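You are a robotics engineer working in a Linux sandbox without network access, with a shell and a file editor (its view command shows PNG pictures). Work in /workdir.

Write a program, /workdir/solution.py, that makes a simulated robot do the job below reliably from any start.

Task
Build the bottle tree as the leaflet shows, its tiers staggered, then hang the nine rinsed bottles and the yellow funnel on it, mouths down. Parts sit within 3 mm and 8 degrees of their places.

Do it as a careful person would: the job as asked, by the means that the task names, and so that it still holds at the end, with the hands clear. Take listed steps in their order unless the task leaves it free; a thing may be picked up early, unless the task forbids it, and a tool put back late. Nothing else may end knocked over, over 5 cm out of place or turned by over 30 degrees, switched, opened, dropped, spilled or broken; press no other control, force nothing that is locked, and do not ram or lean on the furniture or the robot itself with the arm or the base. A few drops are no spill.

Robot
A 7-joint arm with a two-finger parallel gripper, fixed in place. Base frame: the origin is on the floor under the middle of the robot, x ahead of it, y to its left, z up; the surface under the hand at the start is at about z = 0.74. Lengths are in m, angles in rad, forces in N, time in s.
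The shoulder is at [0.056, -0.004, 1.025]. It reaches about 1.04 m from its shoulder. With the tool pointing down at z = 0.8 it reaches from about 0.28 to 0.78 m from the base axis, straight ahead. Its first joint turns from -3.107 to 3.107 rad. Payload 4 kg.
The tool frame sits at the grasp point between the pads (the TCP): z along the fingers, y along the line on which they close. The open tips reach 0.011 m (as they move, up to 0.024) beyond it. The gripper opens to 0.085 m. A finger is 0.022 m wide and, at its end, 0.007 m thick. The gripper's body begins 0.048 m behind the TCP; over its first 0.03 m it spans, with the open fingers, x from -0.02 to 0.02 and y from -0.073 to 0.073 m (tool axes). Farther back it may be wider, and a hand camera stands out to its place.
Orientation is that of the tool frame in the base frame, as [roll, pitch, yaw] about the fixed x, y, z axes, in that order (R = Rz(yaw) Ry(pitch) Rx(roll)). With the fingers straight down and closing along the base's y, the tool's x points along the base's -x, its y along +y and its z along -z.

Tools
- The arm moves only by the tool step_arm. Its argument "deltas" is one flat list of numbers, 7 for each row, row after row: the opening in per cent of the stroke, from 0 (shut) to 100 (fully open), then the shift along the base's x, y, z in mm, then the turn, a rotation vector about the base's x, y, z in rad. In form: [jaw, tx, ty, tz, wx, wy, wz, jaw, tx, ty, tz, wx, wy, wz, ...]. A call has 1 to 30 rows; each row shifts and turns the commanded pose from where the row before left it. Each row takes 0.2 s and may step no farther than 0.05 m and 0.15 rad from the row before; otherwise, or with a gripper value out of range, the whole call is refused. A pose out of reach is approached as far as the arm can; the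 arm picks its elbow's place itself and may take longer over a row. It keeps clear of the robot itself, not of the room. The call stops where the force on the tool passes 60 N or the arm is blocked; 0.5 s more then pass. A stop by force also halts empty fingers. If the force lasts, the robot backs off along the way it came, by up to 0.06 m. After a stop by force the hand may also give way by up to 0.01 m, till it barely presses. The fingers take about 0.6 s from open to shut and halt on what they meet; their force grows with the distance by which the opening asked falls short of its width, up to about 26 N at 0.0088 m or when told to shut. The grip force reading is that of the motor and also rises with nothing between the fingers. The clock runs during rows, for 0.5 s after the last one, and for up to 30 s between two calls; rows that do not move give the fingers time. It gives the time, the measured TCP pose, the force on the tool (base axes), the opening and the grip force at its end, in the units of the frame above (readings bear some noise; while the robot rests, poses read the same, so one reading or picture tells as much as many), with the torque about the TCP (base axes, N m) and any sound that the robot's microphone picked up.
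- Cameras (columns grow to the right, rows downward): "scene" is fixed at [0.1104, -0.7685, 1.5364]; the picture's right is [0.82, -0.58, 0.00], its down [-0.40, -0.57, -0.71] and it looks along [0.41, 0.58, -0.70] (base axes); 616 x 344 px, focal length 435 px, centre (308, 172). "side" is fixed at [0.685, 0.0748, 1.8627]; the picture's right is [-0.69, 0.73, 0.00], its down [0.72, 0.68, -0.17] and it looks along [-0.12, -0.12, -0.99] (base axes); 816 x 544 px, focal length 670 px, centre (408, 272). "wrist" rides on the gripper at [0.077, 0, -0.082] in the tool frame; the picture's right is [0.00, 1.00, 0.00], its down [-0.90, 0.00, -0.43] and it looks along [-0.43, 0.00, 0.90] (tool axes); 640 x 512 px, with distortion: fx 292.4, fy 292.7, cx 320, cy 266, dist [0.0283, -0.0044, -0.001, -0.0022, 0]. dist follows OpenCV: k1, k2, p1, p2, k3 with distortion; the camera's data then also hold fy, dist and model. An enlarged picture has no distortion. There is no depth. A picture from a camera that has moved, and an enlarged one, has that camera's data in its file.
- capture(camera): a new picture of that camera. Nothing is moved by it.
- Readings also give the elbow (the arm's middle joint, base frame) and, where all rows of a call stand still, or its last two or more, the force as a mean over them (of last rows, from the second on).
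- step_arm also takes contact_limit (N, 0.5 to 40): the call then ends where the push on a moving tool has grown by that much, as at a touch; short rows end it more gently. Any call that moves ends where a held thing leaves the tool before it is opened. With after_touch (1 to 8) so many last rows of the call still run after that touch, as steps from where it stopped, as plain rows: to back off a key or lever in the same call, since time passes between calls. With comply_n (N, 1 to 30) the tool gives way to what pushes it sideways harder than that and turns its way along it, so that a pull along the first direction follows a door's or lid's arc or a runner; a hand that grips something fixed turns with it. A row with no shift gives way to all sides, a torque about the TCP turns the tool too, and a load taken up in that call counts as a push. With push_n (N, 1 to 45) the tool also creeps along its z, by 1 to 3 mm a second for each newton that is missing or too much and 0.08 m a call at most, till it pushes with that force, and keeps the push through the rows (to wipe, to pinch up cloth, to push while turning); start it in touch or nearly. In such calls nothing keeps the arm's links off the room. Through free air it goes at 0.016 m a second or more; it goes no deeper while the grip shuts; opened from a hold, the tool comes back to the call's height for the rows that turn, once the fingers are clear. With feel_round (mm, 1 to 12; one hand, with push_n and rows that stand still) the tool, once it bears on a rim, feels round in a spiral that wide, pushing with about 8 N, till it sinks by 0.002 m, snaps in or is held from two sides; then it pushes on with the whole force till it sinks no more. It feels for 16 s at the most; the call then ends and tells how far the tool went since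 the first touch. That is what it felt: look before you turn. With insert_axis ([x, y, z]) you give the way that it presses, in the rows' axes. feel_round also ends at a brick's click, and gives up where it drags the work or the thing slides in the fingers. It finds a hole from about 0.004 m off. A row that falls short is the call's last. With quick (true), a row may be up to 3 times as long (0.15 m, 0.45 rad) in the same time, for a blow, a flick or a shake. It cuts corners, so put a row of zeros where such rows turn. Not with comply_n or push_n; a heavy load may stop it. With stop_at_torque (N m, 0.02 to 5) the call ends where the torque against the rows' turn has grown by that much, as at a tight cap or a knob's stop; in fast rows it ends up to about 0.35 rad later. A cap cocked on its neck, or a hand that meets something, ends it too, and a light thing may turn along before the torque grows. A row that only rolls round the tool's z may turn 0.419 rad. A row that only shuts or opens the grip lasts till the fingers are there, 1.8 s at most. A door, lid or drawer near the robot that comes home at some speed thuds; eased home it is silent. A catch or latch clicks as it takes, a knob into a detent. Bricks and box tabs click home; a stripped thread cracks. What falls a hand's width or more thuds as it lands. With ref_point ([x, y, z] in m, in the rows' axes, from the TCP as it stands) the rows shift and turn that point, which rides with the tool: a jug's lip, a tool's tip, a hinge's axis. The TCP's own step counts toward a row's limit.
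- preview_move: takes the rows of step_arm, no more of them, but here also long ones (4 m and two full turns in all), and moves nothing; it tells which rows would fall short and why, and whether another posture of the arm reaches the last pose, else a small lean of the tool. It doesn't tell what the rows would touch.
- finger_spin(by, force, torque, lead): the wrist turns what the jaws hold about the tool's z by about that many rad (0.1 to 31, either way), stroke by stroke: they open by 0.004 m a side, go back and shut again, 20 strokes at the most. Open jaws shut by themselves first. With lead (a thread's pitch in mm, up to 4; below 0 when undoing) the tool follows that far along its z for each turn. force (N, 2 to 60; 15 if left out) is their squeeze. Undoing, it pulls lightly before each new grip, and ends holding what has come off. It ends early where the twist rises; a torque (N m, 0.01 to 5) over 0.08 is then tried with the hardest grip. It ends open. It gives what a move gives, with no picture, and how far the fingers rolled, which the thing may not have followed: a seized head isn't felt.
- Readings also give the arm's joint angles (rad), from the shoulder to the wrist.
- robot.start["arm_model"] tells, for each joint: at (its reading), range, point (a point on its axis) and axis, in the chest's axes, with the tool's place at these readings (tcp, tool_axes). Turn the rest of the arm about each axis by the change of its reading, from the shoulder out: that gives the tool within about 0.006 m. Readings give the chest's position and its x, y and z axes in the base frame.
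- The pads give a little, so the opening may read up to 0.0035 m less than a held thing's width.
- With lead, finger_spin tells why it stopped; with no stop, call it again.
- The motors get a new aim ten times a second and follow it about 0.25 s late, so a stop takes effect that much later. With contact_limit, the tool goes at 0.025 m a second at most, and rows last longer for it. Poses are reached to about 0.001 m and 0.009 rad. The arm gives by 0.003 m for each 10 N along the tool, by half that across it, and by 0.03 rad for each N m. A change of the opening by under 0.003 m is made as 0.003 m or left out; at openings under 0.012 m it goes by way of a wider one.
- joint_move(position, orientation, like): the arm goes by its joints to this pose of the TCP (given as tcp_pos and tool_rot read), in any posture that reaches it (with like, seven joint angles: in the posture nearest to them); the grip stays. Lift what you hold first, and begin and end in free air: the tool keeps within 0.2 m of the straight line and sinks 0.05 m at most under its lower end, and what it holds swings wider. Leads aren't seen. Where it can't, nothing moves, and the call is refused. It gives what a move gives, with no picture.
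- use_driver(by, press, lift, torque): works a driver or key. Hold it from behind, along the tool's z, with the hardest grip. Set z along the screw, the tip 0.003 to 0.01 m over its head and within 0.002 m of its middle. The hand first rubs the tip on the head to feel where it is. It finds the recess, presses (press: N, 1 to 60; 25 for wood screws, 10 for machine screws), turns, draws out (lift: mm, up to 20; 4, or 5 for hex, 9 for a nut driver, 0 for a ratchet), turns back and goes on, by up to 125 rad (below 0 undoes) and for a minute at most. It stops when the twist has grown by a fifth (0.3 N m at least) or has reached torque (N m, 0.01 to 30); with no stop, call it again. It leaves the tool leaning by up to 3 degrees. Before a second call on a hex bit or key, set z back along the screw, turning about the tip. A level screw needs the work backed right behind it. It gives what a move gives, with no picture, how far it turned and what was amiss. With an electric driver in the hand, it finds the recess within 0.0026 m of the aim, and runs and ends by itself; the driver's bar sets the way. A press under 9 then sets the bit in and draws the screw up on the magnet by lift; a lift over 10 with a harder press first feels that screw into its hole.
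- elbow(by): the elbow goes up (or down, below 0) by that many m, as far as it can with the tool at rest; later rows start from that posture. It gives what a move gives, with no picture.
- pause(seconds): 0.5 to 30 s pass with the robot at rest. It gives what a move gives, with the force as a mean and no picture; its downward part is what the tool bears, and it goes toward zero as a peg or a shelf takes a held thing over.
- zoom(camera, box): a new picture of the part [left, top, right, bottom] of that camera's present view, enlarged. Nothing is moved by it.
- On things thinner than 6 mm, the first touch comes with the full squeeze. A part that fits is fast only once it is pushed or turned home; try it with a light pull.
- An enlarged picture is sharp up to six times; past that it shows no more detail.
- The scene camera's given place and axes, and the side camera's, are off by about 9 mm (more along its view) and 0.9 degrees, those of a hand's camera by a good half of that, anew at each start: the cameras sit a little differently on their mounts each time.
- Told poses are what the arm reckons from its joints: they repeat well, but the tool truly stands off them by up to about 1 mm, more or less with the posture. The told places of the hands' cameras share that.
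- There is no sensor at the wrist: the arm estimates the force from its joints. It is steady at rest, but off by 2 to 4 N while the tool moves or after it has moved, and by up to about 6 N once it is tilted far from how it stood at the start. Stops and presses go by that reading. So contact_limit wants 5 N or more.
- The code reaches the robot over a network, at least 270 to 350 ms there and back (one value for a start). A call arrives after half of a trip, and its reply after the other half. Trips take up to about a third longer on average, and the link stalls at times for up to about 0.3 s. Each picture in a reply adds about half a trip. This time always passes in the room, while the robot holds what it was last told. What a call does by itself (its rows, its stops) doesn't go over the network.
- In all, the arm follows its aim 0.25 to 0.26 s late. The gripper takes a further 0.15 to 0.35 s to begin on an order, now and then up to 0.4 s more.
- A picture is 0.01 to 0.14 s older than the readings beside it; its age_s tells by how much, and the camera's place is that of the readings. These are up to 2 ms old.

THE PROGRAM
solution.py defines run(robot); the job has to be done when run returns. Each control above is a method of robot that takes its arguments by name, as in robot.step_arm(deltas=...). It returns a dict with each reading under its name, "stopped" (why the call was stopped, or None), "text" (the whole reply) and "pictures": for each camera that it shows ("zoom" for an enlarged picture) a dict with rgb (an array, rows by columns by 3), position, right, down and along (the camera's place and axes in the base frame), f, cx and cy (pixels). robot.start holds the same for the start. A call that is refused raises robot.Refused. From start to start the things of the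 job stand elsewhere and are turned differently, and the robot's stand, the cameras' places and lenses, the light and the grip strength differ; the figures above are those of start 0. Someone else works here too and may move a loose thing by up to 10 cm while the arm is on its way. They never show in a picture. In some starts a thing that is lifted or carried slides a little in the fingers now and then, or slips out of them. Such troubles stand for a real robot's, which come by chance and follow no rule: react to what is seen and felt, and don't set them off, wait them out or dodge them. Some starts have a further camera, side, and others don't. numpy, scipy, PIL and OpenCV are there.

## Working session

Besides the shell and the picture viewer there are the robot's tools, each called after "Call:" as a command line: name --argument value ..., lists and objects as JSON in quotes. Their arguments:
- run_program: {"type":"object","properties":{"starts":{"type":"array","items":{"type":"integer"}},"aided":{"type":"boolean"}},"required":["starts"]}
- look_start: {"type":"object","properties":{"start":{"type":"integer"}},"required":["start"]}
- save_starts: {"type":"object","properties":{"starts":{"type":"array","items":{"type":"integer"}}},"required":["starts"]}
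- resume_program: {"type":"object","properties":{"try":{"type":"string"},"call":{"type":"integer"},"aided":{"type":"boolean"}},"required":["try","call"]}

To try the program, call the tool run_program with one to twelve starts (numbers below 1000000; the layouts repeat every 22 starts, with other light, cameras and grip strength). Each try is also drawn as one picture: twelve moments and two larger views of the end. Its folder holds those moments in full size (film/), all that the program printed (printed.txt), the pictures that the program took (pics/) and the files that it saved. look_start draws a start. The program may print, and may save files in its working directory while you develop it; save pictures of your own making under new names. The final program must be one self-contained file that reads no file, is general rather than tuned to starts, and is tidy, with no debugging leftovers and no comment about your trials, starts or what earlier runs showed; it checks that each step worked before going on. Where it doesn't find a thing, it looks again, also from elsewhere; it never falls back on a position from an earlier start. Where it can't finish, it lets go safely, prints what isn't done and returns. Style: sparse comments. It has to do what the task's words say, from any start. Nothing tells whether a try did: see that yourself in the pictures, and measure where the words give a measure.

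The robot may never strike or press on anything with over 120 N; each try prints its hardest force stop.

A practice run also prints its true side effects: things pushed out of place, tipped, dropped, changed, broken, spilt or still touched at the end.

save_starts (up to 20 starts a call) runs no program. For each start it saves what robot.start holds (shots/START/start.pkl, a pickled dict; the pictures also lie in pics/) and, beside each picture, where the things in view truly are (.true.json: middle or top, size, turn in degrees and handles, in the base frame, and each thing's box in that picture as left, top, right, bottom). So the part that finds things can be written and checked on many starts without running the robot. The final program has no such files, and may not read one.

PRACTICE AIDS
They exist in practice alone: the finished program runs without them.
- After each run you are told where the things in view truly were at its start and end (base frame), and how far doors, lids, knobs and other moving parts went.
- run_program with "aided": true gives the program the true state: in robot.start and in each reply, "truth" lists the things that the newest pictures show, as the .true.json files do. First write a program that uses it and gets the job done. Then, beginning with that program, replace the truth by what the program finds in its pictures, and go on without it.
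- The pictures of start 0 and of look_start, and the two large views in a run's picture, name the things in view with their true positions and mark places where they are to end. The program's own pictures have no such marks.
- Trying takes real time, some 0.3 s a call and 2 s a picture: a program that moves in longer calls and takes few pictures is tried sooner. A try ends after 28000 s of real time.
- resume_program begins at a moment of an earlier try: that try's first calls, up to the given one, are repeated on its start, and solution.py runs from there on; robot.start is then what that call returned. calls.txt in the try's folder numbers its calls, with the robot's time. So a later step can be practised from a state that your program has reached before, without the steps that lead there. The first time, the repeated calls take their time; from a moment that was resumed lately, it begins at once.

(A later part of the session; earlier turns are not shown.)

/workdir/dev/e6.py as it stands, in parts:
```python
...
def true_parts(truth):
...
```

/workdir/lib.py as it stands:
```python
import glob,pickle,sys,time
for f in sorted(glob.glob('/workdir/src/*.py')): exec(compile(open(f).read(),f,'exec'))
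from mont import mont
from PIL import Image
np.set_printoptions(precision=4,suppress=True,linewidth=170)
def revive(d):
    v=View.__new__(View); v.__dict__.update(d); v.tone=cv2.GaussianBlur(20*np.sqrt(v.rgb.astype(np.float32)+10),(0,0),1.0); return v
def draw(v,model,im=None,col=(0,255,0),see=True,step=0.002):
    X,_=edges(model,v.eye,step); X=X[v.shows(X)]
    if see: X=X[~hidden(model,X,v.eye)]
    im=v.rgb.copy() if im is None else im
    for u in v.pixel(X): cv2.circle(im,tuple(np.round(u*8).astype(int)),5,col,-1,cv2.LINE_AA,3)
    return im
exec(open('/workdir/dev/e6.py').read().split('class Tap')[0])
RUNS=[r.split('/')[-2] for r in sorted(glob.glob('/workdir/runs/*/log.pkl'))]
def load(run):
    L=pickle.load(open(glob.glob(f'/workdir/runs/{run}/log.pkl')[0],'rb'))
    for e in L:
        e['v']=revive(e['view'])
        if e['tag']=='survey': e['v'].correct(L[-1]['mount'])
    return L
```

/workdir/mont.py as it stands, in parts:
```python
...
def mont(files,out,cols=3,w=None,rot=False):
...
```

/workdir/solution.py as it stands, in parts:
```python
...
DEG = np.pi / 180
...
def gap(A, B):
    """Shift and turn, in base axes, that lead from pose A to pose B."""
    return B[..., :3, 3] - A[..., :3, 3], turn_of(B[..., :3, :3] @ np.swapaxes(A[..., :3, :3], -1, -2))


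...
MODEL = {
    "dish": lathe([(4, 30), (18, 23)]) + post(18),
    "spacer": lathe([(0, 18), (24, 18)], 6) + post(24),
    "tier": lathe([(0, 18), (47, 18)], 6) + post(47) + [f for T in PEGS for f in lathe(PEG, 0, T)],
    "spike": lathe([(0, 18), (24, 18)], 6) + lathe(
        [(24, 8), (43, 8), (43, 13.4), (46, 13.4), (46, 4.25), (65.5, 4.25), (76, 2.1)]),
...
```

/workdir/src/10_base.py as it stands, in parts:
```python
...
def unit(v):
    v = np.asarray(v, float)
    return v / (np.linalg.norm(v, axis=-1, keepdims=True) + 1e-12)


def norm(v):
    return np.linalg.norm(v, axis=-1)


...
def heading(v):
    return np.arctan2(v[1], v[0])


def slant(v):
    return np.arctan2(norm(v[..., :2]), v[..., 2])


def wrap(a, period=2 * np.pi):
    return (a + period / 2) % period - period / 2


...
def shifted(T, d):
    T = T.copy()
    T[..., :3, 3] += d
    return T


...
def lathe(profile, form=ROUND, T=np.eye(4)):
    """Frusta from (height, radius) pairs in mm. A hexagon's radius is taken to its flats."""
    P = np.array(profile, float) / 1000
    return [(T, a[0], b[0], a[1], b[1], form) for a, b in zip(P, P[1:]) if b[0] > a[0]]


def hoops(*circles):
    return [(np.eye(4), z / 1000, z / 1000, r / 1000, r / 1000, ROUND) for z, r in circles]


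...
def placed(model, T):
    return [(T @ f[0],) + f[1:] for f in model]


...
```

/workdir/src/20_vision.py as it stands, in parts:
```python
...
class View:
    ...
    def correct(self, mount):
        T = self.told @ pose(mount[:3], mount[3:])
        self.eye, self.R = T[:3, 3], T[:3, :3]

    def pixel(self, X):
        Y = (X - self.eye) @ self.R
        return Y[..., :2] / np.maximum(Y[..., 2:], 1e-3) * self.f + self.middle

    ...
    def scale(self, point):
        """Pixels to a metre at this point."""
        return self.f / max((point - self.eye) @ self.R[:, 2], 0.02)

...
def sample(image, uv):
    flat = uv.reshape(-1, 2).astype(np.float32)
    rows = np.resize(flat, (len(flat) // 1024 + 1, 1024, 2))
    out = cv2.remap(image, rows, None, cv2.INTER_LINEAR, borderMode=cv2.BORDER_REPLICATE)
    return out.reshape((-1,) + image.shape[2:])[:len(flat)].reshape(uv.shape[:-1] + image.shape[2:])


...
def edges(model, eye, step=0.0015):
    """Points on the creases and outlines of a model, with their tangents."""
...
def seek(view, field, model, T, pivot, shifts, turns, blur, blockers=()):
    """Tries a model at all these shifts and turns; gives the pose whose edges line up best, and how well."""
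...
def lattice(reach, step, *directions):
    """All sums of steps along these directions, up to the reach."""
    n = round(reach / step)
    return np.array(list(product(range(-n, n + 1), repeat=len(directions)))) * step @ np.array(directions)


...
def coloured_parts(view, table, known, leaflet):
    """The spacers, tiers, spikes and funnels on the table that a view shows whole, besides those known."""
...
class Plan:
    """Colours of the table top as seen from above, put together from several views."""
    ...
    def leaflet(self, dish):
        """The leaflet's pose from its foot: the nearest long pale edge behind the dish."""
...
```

View /workdir/start0/pics/000_scene.png

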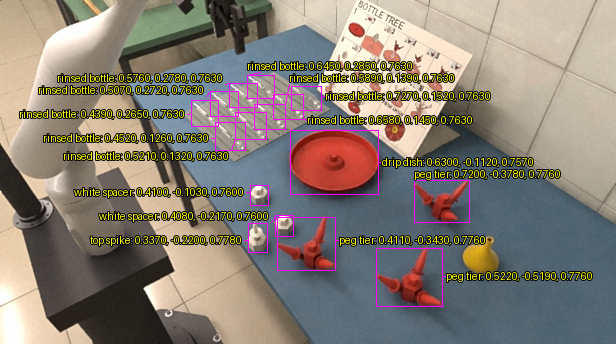

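```bash
cd /workdir && cat t_bot.py t1.py mont.py; python3 - <<'E'
exec(open('lib.py').read())
for r in RUNS:
    L=pickle.load(open(f'runs/{r}/log.pkl','rb'))
    print(r,len(L),[e['tag'] for e in L][:14], L[0]['view']['rgb'].shape)
E
ls runs/011_start10 runs/011_start10/film
```

```text
exec(open('lib.py').read())
for r in RUNS:
    for e in load(r):
        if e['tag']=='mat':
            B=[p for p in true_parts(e['truth']) if p.kind=='bottle']; c=np.mean([p.middle for p in B],0); t=time.time()
            F=lying_bottles(overhead([e['v']],c,0.24),c,0.22); out=[]
            for p,sc in F[:12]:
                b=min(B,key=lambda b:norm(b.middle-p.middle)); d=norm(b.T[:3,3]-p.T[:3,3])
                out.append(f"{sc:.2f}"+(f"({d*1000:.0f})" if d<0.01 else "X"))
            print(r,round(time.time()-t,1),*out)
exec(open('lib.py').read())
ims=[]
def ridge(im,sig,c):
    im=cv2.GaussianBlur(im,(0,0),sig)
    xx=cv2.Sobel(im,-1,2,0,ksize=3)/4; yy=cv2.Sobel(im,-1,0,2,ksize=3)/4; xy=cv2.Sobel(im,-1,1,1,ksize=3)/4
    d=np.dstack([xx-yy,2*xy]); s=np.maximum(norm(d)/2-(xx+yy)/2,0); s=np.minimum(s,norm(d))
    return unit(d)*(s/np.hypot(s,c))[...,None]
for r in ('009_start0','011_start12','010_start2'):
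    L=load(r)
    for e,sig,c in (([e for e in L if e['tag']=='mat'][0],0.9,1.5),([e for e in L if e['tag']=='pick bottle'][2],1.2,1.0)):
        v=e['v']; f=ridge((20*np.sqrt(v.rgb.astype(np.float32)+10)).mean(-1),sig,c)
        hsv=np.dstack([(np.arctan2(f[...,1],f[...,0])/DEG/2%180),np.full(f.shape[:2],200),norm(f)*255]).astype(np.uint8)
        ims.append(cv2.cvtColor(hsv,cv2.COLOR_HSV2RGB))
mont(ims[0::2]+ims[1::2],'pics/a.jpg',3)
import sys,glob,numpy as np
from PIL import Image
import cv2
def mont(files,out,cols=3,w=None,rot=False):
    ims=[]
    for f in files:
        im=np.array(Image.open(f).convert('RGB')) if isinstance(f,str) else f
        if rot: im=im[::-1,::-1].copy()
        if w: im=cv2.resize(im,(w,int(w*im.shape[0]/im.shape[1])),interpolation=cv2.INTER_AREA)
        if isinstance(f,str): cv2.putText(im,f.split('/')[-1][:-4],(5,18),0,0.55,(255,255,0),2)
        ims.append(im)
    H=max(m.shape[0] for m in ims);W=max(m.shape[1] for m in ims)
    ims=[np.pad(m,((0,H-m.shape[0]),(0,W-m.shape[1]),(0,0))) for m in ims]
    while len(ims)%cols: ims.append(np.zeros_like(ims[0]))
    Image.fromarray(np.vstack([np.hstack(ims[k:k+cols]) for k in range(0,len(ims),cols)])).save(out,quality=92)
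if __name__=='__main__':
    out,cols,w=sys.argv[1],int(sys.argv[2]),int(sys.argv[3])
    mont(sys.argv[4:],out,cols,w or None)
009_start0 68 ['survey', 'survey', 'survey', 'survey', 'survey', 'survey', 'survey', 'survey', 'survey', 'pick spacer', 'seat', 'top', 'pick tier', 'seat'] (512, 640, 3)
010_start1 9 ['survey', 'survey', 'survey', 'survey', 'survey', 'survey', 'survey', 'survey', 'survey'] (512, 640, 3)
010_start2 68 ['survey', 'survey', 'survey', 'survey', 'survey', 'survey', 'survey', 'survey', 'survey', 'pick spacer', 'seat', 'top', 'pick tier', 'seat'] (512, 640, 3)
010_start3 14 ['survey', 'survey', 'survey', 'survey', 'survey', 'survey', 'survey', 'survey', 'survey', 'pick spacer', 'seat', 'lost', 'lost', 'lost'] (512, 640, 3)
010_start4 68 ['survey', 'survey', 'survey', 'survey', 'survey', 'survey', 'survey', 'survey', 'survey', 'pick spacer', 'seat', 'top', 'pick tier', 'seat'] (512, 640, 3)
010_start5 60 ['survey', 'survey', 'survey', 'survey', 'survey', 'survey', 'survey', 'survey', 'survey', 'pick spacer', 'seat', 'top', 'pick tier', 'seat'] (512, 640, 3)
010_start6 9 ['survey', 'survey', 'survey', 'survey', 'survey', 'survey', 'survey', 'survey', 'survey'] (512, 640, 3)
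011_start10 68 ['survey', 'survey', 'survey', 'survey', 'survey', 'survey', 'survey', 'survey', 'survey', 'pick spacer', 'seat', 'top', 'pick tier', 'seat'] (512, 640, 3)
011_start12 72 ['survey', 'survey', 'survey', 'survey', 'survey', 'survey', 'survey', 'survey', 'survey', 'pick spacer', 'seat', 'top', 'pick tier', 'seat'] (512, 640, 3)
011_start7 17 ['survey', 'survey', 'survey', 'survey', 'survey', 'survey', 'survey', 'survey', 'survey', 'pick spacer', 'seat', 'top', 'pick tier', 'seat'] (512, 640, 3)
runs/011_start10:
calls.txt
film
film.png
log.pkl
notes.txt
pics
printed.txt
solution.py

runs/011_start10/film:
00_0s.png
01_28s.png
02_53s.png
03_80s.png
04_101s.png
05_133s.png
06_167s.png
07_214s.png
08_272s.png
09_360s.png
10_453s.png
11_545s.png
```

```bash
cd /workdir && cat > t_parts.py <<'E'
exec(open('lib.py').read())
ims=[]
for r in RUNS:
    L=load(r); last=L[-1]
    tr=[]
    for e in L[:3]:
        tr+=[p for p in true_parts(e['truth']) if all(norm(p.middle-o.middle)>0.01 for o in tr)]
    dish=[p for p in tr if p.kind=='dish'][0]
    views=[e['v'] for e in L[:3]]
    if r in('010_start1','010_start6'):
        for v in views: v.correct(np.zeros(6))
    lf=Plan(views,0.743).leaflet(dish.T[:3,3])
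    print(r,lf is not None)
    for v in views:
        t=time.time(); F=coloured_parts(v,0.74,[dish],lf); out=[]
        im=v.rgb.copy()
        for p,sc in F:
            im=draw(v,p.model,im,step=0.006)
            c=[b for b in tr if b.kind==p.kind]
            if c:
                b=min(c,key=lambda b:norm(b.middle-p.middle)); d=norm(b.middle-p.middle)
                out.append(f"{p.kind} {sc:.2f}"+(f"({d*1000:.0f},{wrap(heading(p.T[:3,0])-heading(b.T[:3,0]),SYMMETRY[p.kind]*DEG)/DEG:.0f})" if d<0.02 else "X")+('' if p.T[2,2]>.99 else 'T'))
            else: out.append(f"{p.kind} {sc:.2f}"+('' if p.T[2,2]>.99 else 'T'))
        print('  ',round(time.time()-t,1),*out); ims.append(im)
mont(ims[:12],'pics/a.jpg',3); mont(ims[12:24],'pics/b.jpg',3)
E
python3 t_parts.py
```

```text
009_start0 True
   2.4 tier 0.74(1,-0) spacer 0.61(2,-2) spacer 0.71(1,-4)
   3.7 tier 0.73(0,0) tier 0.73(1,-0) tier 0.73(1,-0) funnel 0.72 spike 0.80XT spacer 0.63XT spacer 0.71(7,2)T
   3.8 tier 0.66(1,0) tier 0.73(1,0) tier 0.69(1,-0) funnel 0.72 spacer 0.63(10,5)T spacer 0.72(7,2)T spacer 0.63XT
010_start1 True
   1.3 tier 0.75(9,-0) spike 0.75(8,-2) spacer 0.66(9,-1) spacer 0.59(8,-1)
   4.7 tier 0.72(11,1) tier 0.76(13,0) tier 0.76(11,0) spike 0.57(9,-2) spacer 0.58(10,3) spacer 0.64(9,-3)
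   7.0 tier 0.72(12,1) tier 0.71(11,1) spacer 0.66(9,5) spike 0.64(11,2) spacer 0.79(10,4)T spacer 0.31XT spike 0.34XT
010_start2 True
   2.6 tier 0.71(1,0) spacer 0.60(8,2)T
   3.7 tier 0.73(1,0) tier 0.67(1,0) tier 0.71(0,0) funnel 0.70 spike 0.84XT spacer 0.66XT spike 0.76XT
   2.7 tier 0.71(1,0) tier 0.69(1,0) tier 0.71(0,0) spacer 0.54(3,16)T spacer 0.68XT
010_start3 True
   1.4 tier 0.83(0,-0) tier 0.75(1,-0) tier 0.75(0,0) funnel 0.78 spike 0.55(1,6)
   1.9 tier 0.73(1,-0) tier 0.73(0,0) tier 0.76(1,-1) funnel 0.71 spike 0.58(1,-6) spacer 0.57(1,-15) spike 0.66X
   1.8 tier 0.74(1,0) spike 0.75(2,-2) spacer 0.60(1,-3)
010_start4 True
   2.5 tier 0.74(2,-0) tier 0.71(2,0) tier 0.71(2,-0) funnel 0.68 spacer 0.63(9,7)T spacer 0.56(2,3) spike 0.59(1,-8)
   3.8 tier 0.69(2,0) tier 0.72(2,0) tier 0.73(2,-0) funnel 0.69 spacer 0.78(6,-13)T spike 0.79XT spacer 0.68XT
   2.5 tier 0.72(1,-0) spacer 0.72(9,-6)T spacer 0.58(1,-11) spike 0.74(0,-3)
010_start5 True
   2.5 tier 0.71(1,-0) tier 0.69(1,-0) tier 0.69(0,1) funnel 0.67 spacer 0.70(10,4)T spike 0.61(1,7) spacer 0.65(1,1)
   3.1 tier 0.71(1,-1) tier 0.73(0,-0) tier 0.66(0,1) funnel 0.66 spacer 0.77XT spike 0.80XT spacer 0.58(1,-2)
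   1.3 tier 0.67(1,1) spike 0.69(1,-2) spacer 0.61(1,3) spacer 0.59(1,-4)
010_start6 True
   1.3 tier 0.72(9,0) spacer 0.63(7,-2) spike 0.81(10,2) spacer 0.62(6,-1)
   2.5 tier 0.77(12,1) tier 0.71(9,1) tier 0.71(8,1) spike 0.66(9,-12) spacer 0.76(8,-10)T spike 0.57X
   3.5 tier 0.73(8,1) tier 0.76(5,1) tier 0.71(5,1) spacer 0.61(3,4) spike 0.64(6,-3)
011_start10 True
   5.1 tier 0.77(0,-0) tier 0.78(1,-0) tier 0.78(2,-0) funnel 0.85 spacer 0.51XT spacer 0.58(1,-5) spacer 0.35XT spacer 0.33XT
   1.9 tier 0.74(1,0) tier 0.77(2,-0) tier 0.76(1,-0) funnel 0.71 spike 0.68(2,7) spacer 0.72(1,-3) spacer 0.64(1,4)
   2.2 tier 0.78(1,0) spike 0.61(1,-2) spacer 0.62(1,1)
011_start12 True
   3.2 tier 0.78(3,0) tier 0.76(2,-0) tier 0.73(2,-0) funnel 0.69 spike 0.70(1,-5) spacer 0.60(8,5)T
   4.1 tier 0.78(2,-0) tier 0.76(1,-0) tier 0.76(3,0) funnel 0.70 spacer 0.64(2,-8) spacer 0.77(6,7)T
   0.7 tier 0.72(2,-0)
011_start7 True
   2.2 tier 0.73(1,1) tier 0.72(1,0) spike 0.69(0,-3) spacer 0.79(8,-0)T
   3.9 tier 0.77(1,-0) tier 0.71(2,-0) tier 0.77(2,0) funnel 0.67 spike 0.78XT spike 0.78XT spacer 0.73XT
   8.9 tier 0.72(2,-0) tier 0.76(2,-0) tier 0.69(2,0) funnel 0.68 spacer 0.58XT spacer 0.36XT spike 0.32XT spacer 0.31XT
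```

View /workdir/pics/a.jpg

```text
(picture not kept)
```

```bash
cd /workdir && cat > t_peg.py <<'E'
exec(open('lib.py').read())
ims=[]
for r in ('009_start0','011_start12'):
    L=load(r); E=[e for e in L if e['tag']=='peg'][1::2]
    for e in E[:9:2]+E[1:2]:
        v=e['v']; P=e['T']@e['held'][1]
        ims.append(draw(v,placed(MODEL['bottle'],P),step=0.006))
mont(ims,'pics/a.jpg',3)
print([t for t in e['truth'] if t['name']=='rinsed bottle'][:2])
E
python3 t_peg.py; cat runs/011_start12/printed.txt | head -20
```

```text
[{'name': 'rinsed bottle', 'centre': [0.381, 0.101, 0.763], 'size': [0.039, 0.039, 0.108], 'yaw': -176.0, 'tilt': 90, 'foot_top_z': [0.742, 0.785]}, {'name': 'rinsed bottle', 'centre': [0.371, 0.241, 0.763], 'size': [0.039, 0.039, 0.108], 'yaw': -176.0, 'tilt': 90, 'foot_top_z': [0.742, 0.785]}]
!! stopped in row 5: the force on the tool changed by as much as was asked; the commanded pose now lies on the row's line, as far along as the tool got ['time_s: 92.7', 'tcp_pos: [0.6161, -0.1206, 0.8552]', 'width: 0.0201']
slid spacer [0.5 1.1 4.9] -0.2 0.0201
TROUBLE Trouble('a funnel could not be taken')
```

View /workdir/pics/a.jpg

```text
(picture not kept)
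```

```bash
cd /workdir && cat > t_peg2.py <<'E'
exec(open('lib.py').read())
# rectify each held-bottle picture onto the plane through the bottle's axis that faces the camera
acc={}; 
for r in RUNS:
    L=load(r); E=[e for e in L if e['tag']=='peg'][1::2]
    for e in E:
        v=e['v']; P=e['T']@e['held'][1]; H=e['held'][1]
        t=min([t for t in e['truth'] if t['name']=='rinsed bottle'],key=lambda t:norm(t['centre']-P[:3,3]-.054*P[:3,2]))
        d=(t['centre']-P[:3,3]-.054*P[:3,2])
        y=e['T'][:3,1]; x=np.cross(y,P[:3,2])
        eye=(v.eye-P[:3,3]); 
        print(r,np.round(np.array([d@x,d@y,d@P[:3,2]])*1000,1),round(t['tilt']-slant(-P[:3,2])/DEG,1),round(t['tilt']-slant(P[:3,2])/DEG,1),'tilt',round(np.arccos(-H[2,2])/DEG),'eye',np.round(np.array([eye@x,eye@y,eye@P[:3,2]])*1000),round(e['width'],4),round(v.scale(P[:3,3])/1000,1))
E
python3 t_peg2.py
```

```text
009_start0 [-1.  -0.7 -0.4] -0.1 90.1 tilt 80 eye [-110.   -3.   22.] 0.0373 4.6
009_start0 [-0.4 -0.6 -1. ] -1.2 89.2 tilt 55 eye [-128.   -5.   63.] 0.0375 4.9
009_start0 [0.  0.2 0.4] -0.2 90.2 tilt 55 eye [-126.   -3.   64.] 0.0375 4.9
009_start0 [ 0.5  0.3 -0.7] -0.0 90.0 tilt 55 eye [-127.   -3.   63.] 0.0375 4.9
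009_start0 [0.  0.7 0.3] -0.1 90.1 tilt 55 eye [-126.   -2.   64.] 0.0375 4.9
009_start0 [ 0.1  0.7 -1. ] -0.1 90.1 tilt 55 eye [-125.   -2.   64.] 0.0375 4.9
009_start0 [ 0.   0.4 -0.4] 0.2 89.8 tilt 55 eye [-125.   -2.   64.] 0.0375 4.9
009_start0 [ 0.7  0.8 -0.3] 0.0 90.0 tilt 55 eye [-123.   -2.   53.] 0.0375 5.0
009_start0 [-0.1 -0.6 -1.1] -0.1 90.1 tilt 80 eye [-108.   -3.   24.] 0.0375 4.6
010_start2 [-0.3  0.2  0.2] -0.0 90.0 tilt 65 eye [-130.   -2.   55.] 0.038 3.4
010_start2 [ 0.6 -0.9 -0.4] -0.2 90.2 tilt 55 eye [-133.   -2.   66.] 0.0375 3.3
010_start2 [-0.3  0.3 -0.1] 0.1 89.9 tilt 55 eye [-133.   -1.   66.] 0.0375 3.3
010_start2 [ 0.2  0.4 -0.4] 0.0 90.0 tilt 55 eye [-132.   -1.   66.] 0.038 3.3
010_start2 [ 0.7  0.3 -0.5] -0.2 90.2 tilt 55 eye [-132.   -1.   67.] 0.0375 3.3
010_start2 [-0.   1.7 -0.7] -0.1 90.1 tilt 55 eye [-131.    1.   68.] 0.0375 3.3
010_start2 [ 0.5  0.9 -0.2] 0.2 89.8 tilt 55 eye [-132.   -0.   67.] 0.0375 3.3
010_start2 [ 0.3  1.4 -1. ] 0.1 89.9 tilt 65 eye [-127.   -0.   45.] 0.0375 3.5
010_start2 [ 0.   1.1 -1.4] -0.1 90.1 tilt 80 eye [-116.    0.   24.] 0.038 3.6
010_start4 [-0.4 -0.8  0.8] 0.1 89.9 tilt 55 eye [-128.   -6.   63.] 0.0376 3.3
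010_start4 [-1.   0.5  0.1] -0.1 90.1 tilt 65 eye [-124.   -5.   41.] 0.0376 3.4
010_start4 [-0.1 -0.   0.1] 0.0 90.0 tilt 80 eye [-112.   -6.   21.] 0.0376 3.7
010_start4 [-0.5  0.9  0.1] 0.1 89.9 tilt 65 eye [-124.   -4.   40.] 0.0376 3.4
010_start4 [ 0.4  1.1 -0.3] -0.2 90.2 tilt 55 eye [-128.   -4.   60.] 0.0376 3.3
010_start4 [0.1 1.4 0.2] -1.0 89.0 tilt 55 eye [-126.   -4.   60.] 0.0372 3.3
010_start4 [-0.1 -0.3  0.5] -0.2 90.2 tilt 65 eye [-122.   -5.   41.] 0.0376 3.4
010_start4 [ 0.  -0.5  0.4] 0.2 89.8 tilt 80 eye [-108.   -4.    9.] 0.0376 3.7
010_start4 [0.3 0.5 1. ] 0.1 89.9 tilt 80 eye [-108.   -5.   10.] 0.0376 3.7
010_start5 [0.1 0.9 0.3] 0.1 89.9 tilt 65 eye [-121.   -3.   44.] 0.0376 3.4
010_start5 [ 0.3  0.3 -0.1] -0.1 90.1 tilt 55 eye [-123.   -3.   64.] 0.0376 3.3
010_start5 [-0.   0.9 -1.1] -0.0 90.0 tilt 55 eye [-123.   -3.   65.] 0.0376 3.3
010_start5 [ 0.4  0.7 -1.1] 0.1 89.9 tilt 65 eye [-118.   -3.   43.] 0.0376 3.4
010_start5 [-0.2  1.2 -0.2] 0.0 90.0 tilt 55 eye [-121.   -3.   65.] 0.0376 3.3
010_start5 [ 0.3 -0.3 -0.5] 0.0 90.0 tilt 80 eye [-106.   -4.   26.] 0.0376 3.7
010_start5 [-0.3  0.2 -0. ] -0.3 90.3 tilt 80 eye [-107.   -3.   15.] 0.0376 3.7
010_start5 [0.3 1.  0.7] -0.0 90.0 tilt 95 eye [-87.  -2.  -0.] 0.0376 4.1
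011_start10 [-0.4 -0.3  0.1] -0.2 90.2 tilt 55 eye [-122.   -4.   63.] 0.0376 3.3
011_start10 [-0.7  1.1  0.3] 0.1 89.9 tilt 55 eye [-122.   -2.   62.] 0.0368 3.3
011_start10 [-0.3 -0.6  2.2] -3.0 87.0 tilt 55 eye [-121.   -3.   63.] 0.0364 3.3
011_start10 [-0.2 -1.  -0.2] 0.2 89.8 tilt 65 eye [-118.   -4.   43.] 0.0372 3.4
011_start10 [-0.5 -0.5 -0.7] -0.0 90.0 tilt 80 eye [-106.   -3.   25.] 0.0376 3.7
011_start10 [-0.3  0.3 -0.4] -0.2 90.2 tilt 65 eye [-118.   -2.   42.] 0.0376 3.4
011_start10 [-0.3 -0.2 -0.8] -0.1 90.1 tilt 65 eye [-119.   -3.   42.] 0.0376 3.4
011_start10 [0.5 0.4 1.2] -0.1 90.1 tilt 65 eye [-119.   -2.   43.] 0.0364 3.4
011_start10 [ 0.1 -0.4  1. ] 0.2 89.8 tilt 80 eye [-106.   -3.   26.] 0.0364 3.7
011_start12 [-0.7 -0.1 -0.2] -0.9 88.9 tilt 55 eye [-125.    6.   68.] 0.0375 3.3
011_start12 [ 0.1 -0.4 -0.6] 0.0 90.0 tilt 55 eye [-125.    6.   68.] 0.0375 3.3
011_start12 [-0.8  0.6 -0.8] 0.2 89.8 tilt 55 eye [-124.    7.   68.] 0.0375 3.3
011_start12 [0.5 0.8 0.2] -0.0 90.0 tilt 55 eye [-124.    7.   67.] 0.0375 3.3
011_start12 [ 0.6  0.6 -0.7] -0.2 90.2 tilt 55 eye [-123.    8.   69.] 0.0375 3.3
011_start12 [-0.7  1.8 -1.3] -0.0 90.0 tilt 55 eye [-123.    8.   68.] 0.0375 3.3
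011_start12 [ 0.2  1.5 -0.6] -0.2 90.2 tilt 55 eye [-123.    8.   67.] 0.0375 3.3
011_start12 [ 0.8  1.5 -0.4] 0.1 89.9 tilt 55 eye [-122.    7.   68.] 0.0375 3.3
011_start12 [-1.5  0.5 -0.6] -0.1 90.1 tilt 55 eye [-122.    8.   68.] 0.0372 3.3
```

```bash
cd /workdir && cat > t_peg3.py <<'E'
exec(open('lib.py').read())
out=[]
for r in ('009_start0','011_start12','010_start4'):
    L=load(r); E=[e for e in L if e['tag']=='peg'][1::2]; S=[]
    for e in E:
        v=e['v']; H=e['held'][1]
        if round(np.arccos(-H[2,2])/DEG)!=55: continue
        P=e['T']@H; y=e['T'][:3,1]; z=P[:3,2]
        g=np.mgrid[-0.03:0.03:0.0001,-0.015:0.075:0.0001].T
        X=P[:3,3]+g[...,:1]*y+g[...,1:]*z
        S.append(sample(v.rgb,v.pixel(X)).astype(float)); last=(v,P,y,z)
    im=np.mean(S,0); im=np.clip((im-cv2.GaussianBlur(im,(0,0),25))*5+128,0,255).astype(np.uint8)
    v,P,y,z=last
    X,_=edges(placed(MODEL['bottle'],P),v.eye,0.002); n=np.cross(y,z)
    Y=v.eye+(X-v.eye)*(((P[:3,3]-v.eye)@n)/((X-v.eye)@n))[:,None]-P[:3,3]
    for u in np.column_stack([(Y@y+0.03)*1e4,(Y@z+0.015)*1e4]): cv2.circle(im,tuple(np.round(u).astype(int)),1,(0,255,0),-1)
    out.append(im)
mont(out,'pics/a.jpg',3)
E
python3 t_peg3.py
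```

```text
(no output)
```

View /workdir/pics/a.jpg

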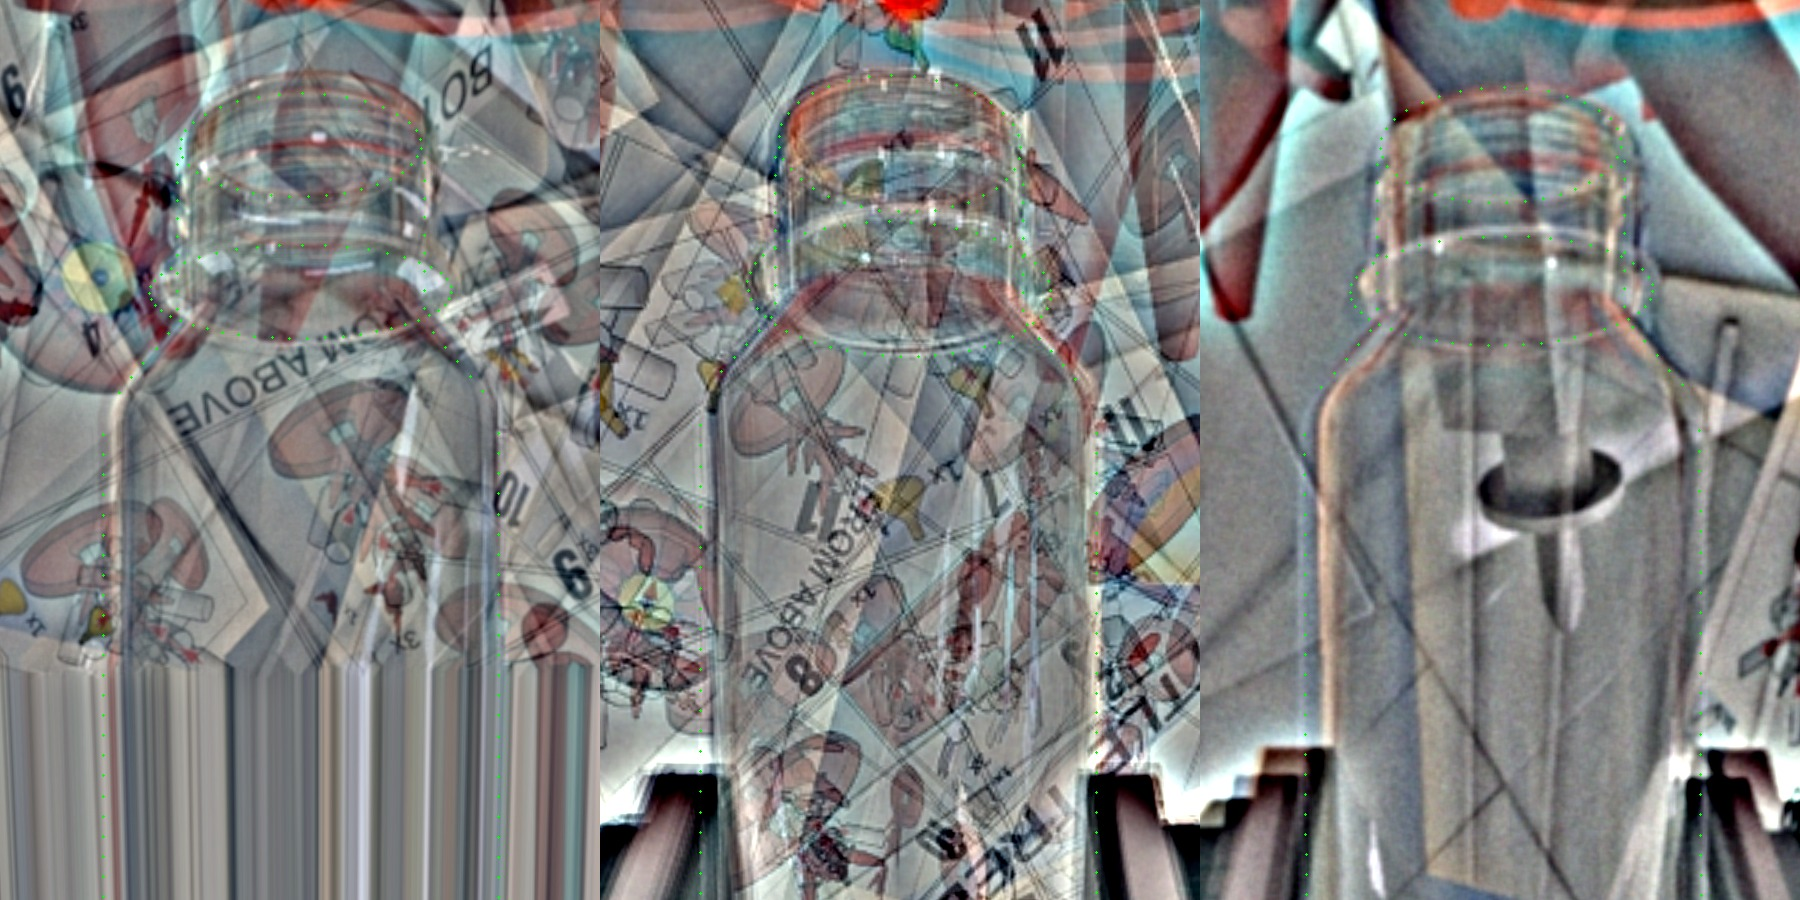

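```bash
cd /workdir && cat > t_peg4.py <<'E'
exec(open('lib.py').read())
D=[]
for r in RUNS:
    for e in load(r):
        if e['tag']=='peg' and e['v'].f>350: D.append((r,e))
print(len(D))
def lines(v):
    grey = cv2.GaussianBlur(v.tone.mean(-1), (0, 0), 0.6)
    xx, yy, xy = (cv2.Sobel(grey, -1, *order, ksize=3) / 4 for order in ((2, 0), (0, 2), (1, 1)))
    d = np.dstack([xx - yy, 2 * xy])*np.where(xx+yy<0,1,-1)[...,None]
    s=norm(d)
    return (unit(d) * (s / np.hypot(s, 1.0))[..., None]).astype(np.float32)
def score(field,model,e,best=False):
    v=e['v']; P=e['T']@e['held'][1]; x,y,z=e['T'][:3,:3].T
    return seek(v,field,model,P,e['T'][:3,3],lattice(0.0015,0.0005,y),[np.zeros(3)],0.0002)[1]
for name,fn in (('glints',lambda v:v.glints),('steps',lambda v:v.steps),('lines',lines)):
    F=[fn(e['v']) for r,e in D]
    print(name)
    print(' body',[(R,round(np.mean([score(f,lathe([(28,R),(70,R)],CLEAR),e) for f,(r,e) in zip(F,D)]),2)) for R in (17.6,18,18.4,18.7,19,19.3,19.6)])
    print(' neck',[(R,round(np.mean([score(f,lathe([(0,R),(13,R)],CLEAR),e) for f,(r,e) in zip(F,D)]),2)) for R in (10,10.5,11,11.4,11.8,12.2,12.6,13)])
    print(' shoulder',[(R,round(np.mean([score(f,lathe([(R,12),(R+9,18.5)],CLEAR),e) for f,(r,e) in zip(F,D)]),2)) for R in (15,16,17,17.5,18,18.5,19,20)])
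    print(' ring',[(R,round(np.mean([score(f,hoops((R,14.8)),e) for f,(r,e) in zip(F,D)]),2)) for R in (12.5,13,13.5,14,14.5,15,15.5)])
    print(' mouth',[(R,round(np.mean([score(f,hoops((R,11.8)),e) for f,(r,e) in zip(F,D)]),2)) for R in (-1.5,-1,-.5,0,.5,1,2,3,4,5,6,7,8)])
E
python3 t_peg4.py | sed 's/np.float64//g'
```

```text
51
glints
 body [(17.6, (0.35)), (18, (0.37)), (18.4, (0.42)), (18.7, (0.44)), (19, (0.45)), (19.3, (0.42)), (19.6, (0.38))]
 neck [(10, (0.26)), (10.5, (0.32)), (11, (0.37)), (11.4, (0.35)), (11.8, (0.38)), (12.2, (0.41)), (12.6, (0.39)), (13, (0.33))]
 shoulder [(15, (0.0)), (16, (0.0)), (17, (0.0)), (17.5, (0.0)), (18, (0.0)), (18.5, (0.0)), (19, (0.0)), (20, (0.0))]
 ring [(12.5, (0.08)), (13, (0.13)), (13.5, (0.16)), (14, (0.16)), (14.5, (0.16)), (15, (0.13)), (15.5, (0.08))]
 mouth [(-1.5, (0.15)), (-1, (0.19)), (-0.5, (0.18)), (0, (0.19)), (0.5, (0.19)), (1, (0.15)), (2, (0.14)), (3, (0.14)), (4, (0.12)), (5, (0.14)), (6, (0.15)), (7, (0.16)), (8, (0.09))]
steps
 body [(17.6, (0.53)), (18, (0.57)), (18.4, (0.62)), (18.7, (0.65)), (19, (0.64)), (19.3, (0.55)), (19.6, (0.43))]
 neck [(10, (0.34)), (10.5, (0.42)), (11, (0.46)), (11.4, (0.48)), (11.8, (0.52)), (12.2, (0.55)), (12.6, (0.51)), (13, (0.44))]
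 shoulder [(15, (0.0)), (16, (0.0)), (17, (0.0)), (17.5, (0.0)), (18, (0.0)), (18.5, (0.0)), (19, (0.0)), (20, (0.0))]
 ring [(12.5, (0.1)), (13, (0.18)), (13.5, (0.23)), (14, (0.24)), (14.5, (0.23)), (15, (0.17)), (15.5, (0.12))]
 mouth [(-1.5, (0.23)), (-1, (0.31)), (-0.5, (0.32)), (0, (0.29)), (0.5, (0.27)), (1, (0.23)), (2, (0.18)), (3, (0.14)), (4, (0.15)), (5, (0.17)), (6, (0.19)), (7, (0.18)), (8, (0.11))]
lines
 body [(17.6, (0.55)), (18, (0.61)), (18.4, (0.68)), (18.7, (0.7)), (19, (0.67)), (19.3, (0.62)), (19.6, (0.53))]
 neck [(10, (0.35)), (10.5, (0.43)), (11, (0.5)), (11.4, (0.52)), (11.8, (0.55)), (12.2, (0.54)), (12.6, (0.51)), (13, (0.46))]
 shoulder [(15, (0.0)), (16, (0.0)), (17, (0.0)), (17.5, (0.0)), (18, (0.0)), (18.5, (0.0)), (19, (0.0)), (20, (0.0))]
 ring [(12.5, (0.14)), (13, (0.21)), (13.5, (0.28)), (14, (0.3)), (14.5, (0.29)), (15, (0.23)), (15.5, (0.17))]
 mouth [(-1.5, (0.25)), (-1, (0.33)), (-0.5, (0.36)), (0, (0.37)), (0.5, (0.35)), (1, (0.32)), (2, (0.25)), (3, (0.23)), (4, (0.22)), (5, (0.23)), (6, (0.24)), (7, (0.23)), (8, (0.15))]
```

```bash
cd /workdir && cat > t_peg5.py <<'E'
exec(open('t_peg4.py').read().split('def score')[0])
def fit(v,field,model,e):
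    P=e['T']@e['held'][1]; y=e['T'][:3,1]; z=P[:3,2]; x=np.cross(y,z)
    P=shifted(P,0.0033*x-0.0021*z)
    mouth=P[:3,3]+0.012*z
    sh=(lattice(0.009,0.001,x,z)+lattice(0.0016,0.0008,y)[:,None]).reshape(-1,3)
    T,s=seek(v,field,model,P,mouth,sh,lattice(0.12,0.03,y),0.0004)
    sh=(lattice(0.002,0.0005,x,z)+lattice(0.0009,0.0003,y)[:,None]).reshape(-1,3)
    T,s=seek(v,field,model,T,T[:3,3]+0.012*z,sh,lattice(0.03,0.01,y),0.0002)
    d,w=gap(e['T']@e['held'][1],T)
    return [d@x*1000,d@y*1000,d@z*1000,w@y/DEG,s]
for sh in (17,18):
  model=lathe([(0,12.1),(sh,12.1),(sh+8.5,18.8),(105.5,18.8)],CLEAR)+hoops((0,11.8),(14,14.8))
  for name,fn in (('glints',lambda v:v.glints),('steps',lambda v:v.steps),('lines',lines),('both',lambda v:(lines(v)+v.steps)/2)):
    t=time.time(); R=np.array([fit(e['v'],fn(e['v']),model,e) for r,e in D])
    print(sh,name,'mean',R.mean(0).round(2),'std',R.std(0).round(2),'max',np.abs(R).max(0).round(2),'min s',R[:,4].min().round(2),round((time.time()-t)/len(D),2))
print(R.round(1))
E
python3 t_peg5.py
```

```text
51
17 glints mean [-0.69  0.18  0.17  0.58  0.38] std [3.58 0.78 1.64 2.25 0.07] max [12.18  1.6   6.6   5.16  0.53] min s 0.26 0.21
17 steps mean [-0.52  0.22  0.14  0.49  0.49] std [2.58 0.73 1.09 1.96 0.07] max [7.9  1.6  4.07 5.16 0.66] min s 0.36 0.22
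17 lines mean [ 0.55  0.2   0.11 -0.33  0.52] std [3.14 0.86 1.29 1.97 0.06] max [8.4  1.9  3.41 4.01 0.68] min s 0.41 0.26
17 both mean [ 0.12  0.2   0.15 -0.12  0.49] std [3.07 0.77 1.22 1.97 0.06] max [7.66 1.9  3.09 5.16 0.64] min s 0.39 0.26
18 glints mean [-0.52  0.17 -0.11  0.61  0.39] std [3.75 0.79 1.65 2.11 0.07] max [13.18  1.6   7.1   5.16  0.55] min s 0.26 0.22
18 steps mean [-0.02  0.21 -0.27 -0.19  0.51] std [2.41 0.73 1.08 1.43 0.06] max [8.02 1.6  4.07 4.58 0.66] min s 0.4 0.23
18 lines mean [ 1.03  0.22 -0.24 -0.69  0.53] std [3.03 0.8  1.3  1.83 0.06] max [11.26  1.9   3.07  4.58  0.68] min s 0.41 0.26
18 both mean [ 0.43  0.19 -0.31 -0.47  0.5 ] std [2.63 0.77 1.14 1.65 0.06] max [8.64 1.9  3.57 4.01 0.64] min s 0.39 0.24
[[ 1.7 -0.  -1.6 -1.7  0.4]
 [ 0.3 -1.3 -1.1 -0.   0.4]
 [ 0.3  0.3 -0.1  0.   0.5]
 [-3.2  0.3  0.4 -0.   0.5]
 [ 0.7  1.6 -1.1  0.6  0.4]
 [ 1.9  1.6 -1.1 -2.9  0.4]
 [ 0.7  0.8 -1.6  0.6  0.5]
 [ 0.3  1.3 -0.6 -0.   0.4]
 [-2.7 -0.8 -0.1  2.3  0.5]
 [ 4.5  0.  -0.6 -3.4  0.5]
 [ 3.2 -0.3 -1.1  0.6  0.5]
 [-3.2  0.3  1.4 -0.   0.6]
 [-0.5 -0.3  0.9 -1.1  0.5]
 [-0.3 -0.3 -1.6  0.6  0.6]
 [-3.4  1.3  0.4  1.1  0.6]
 [ 0.6  0.3  0.4 -4.   0.5]
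 [ 4.9  0.8 -2.1 -0.6  0.4]
 [ 2.9 -0.  -0.6  1.7  0.5]
 [-1.4 -0.8  0.9  1.1  0.4]
 [-0.1  0.   0.4 -0.6  0.4]
 [-2.  -0.8 -0.1 -1.1  0.6]
 [-1.5  1.   1.4 -1.1  0.5]
 [-2.2  0.8  0.4  0.   0.5]
 [ 3.3  1.9 -1.6 -0.   0.4]
 [-0.7  0.3  0.4  2.3  0.4]
 [ 3.5  0.3  0.9 -3.4  0.4]
 [ 2.5  0.3  1.4 -3.4  0.5]
 [ 1.8 -0.  -0.6 -2.3  0.5]
 [-1.8 -0.3  0.4  0.6  0.5]
 [-2.6 -0.   0.9 -0.6  0.5]
 [-2.8 -0.  -0.6  0.6  0.5]
 [-2.9  0.8  0.9  1.1  0.5]
 [ 0.5  0.3 -0.1 -1.1  0.5]
 [-0.7 -0.8 -0.1  0.   0.5]
 [ 4.5  0.8 -1.1 -3.4  0.5]
 [ 3.7  0.   1.4 -1.7  0.5]
 [-0.2 -1.3 -0.6 -0.   0.5]
 [-0.6 -0.6 -0.6 -0.6  0.6]
 [-0.2 -0.  -0.1 -0.   0.6]
 [ 1.7 -0.3 -1.6 -1.7  0.5]
 [ 0.4  0.5  0.9 -0.6  0.4]
 [ 0.3 -0.3  0.9  2.3  0.5]
 [ 5.9 -1.1 -3.1 -2.9  0.5]
 [ 8.6 -1.3 -3.6 -4.   0.4]
 [ 0.1 -0.3 -0.6  1.1  0.6]
 [-0.9  0.5 -0.1  1.1  0.5]
 [-1.8  1.1 -0.1  0.6  0.6]
 [-4.1  0.8  1.4  1.7  0.6]
 [-1.3  1.3 -1.1  0.6  0.5]
 [ 1.4  0.  -1.6 -0.6  0.5]
 [ 2.7  1.1 -1.6 -1.7  0.5]]
```

```bash
cd /workdir && cat > t_peg6.py <<'E'
exec(open('lib.py').read())
ims=[]
L=load('011_start12'); E=[e for e in L if e['tag']=='peg'][0::2]
for e in E[2:4]: ims.append(cv2.resize(e['v'].rgb[150:512,160:480],None,fx=2,fy=2,interpolation=cv2.INTER_CUBIC))
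L=load('010_start4'); E=[e for e in L if e['tag']=='peg'][0::2]
for e in E[0:4]: ims.append(cv2.resize(e['v'].rgb[150:512,160:480],None,fx=2,fy=2,interpolation=cv2.INTER_CUBIC))
mont(ims,'pics/a.jpg',3)
E
python3 t_peg6.py; grep -h slid runs/*/printed.txt
```

```text
slid bottle [-1.6 -0.6 -1.5] -3.0 0.0364
slid bottle [ 2.7  2.3 -0.8] -1.9 0.0368
slid spacer [0.5 1.1 4.9] -0.2 0.0201
slid tier [ 0.7 -1.1  4.5] -0.2 0.02
slid spike [ 2.1 -0.1  0.3] 2.9 0.0361
```

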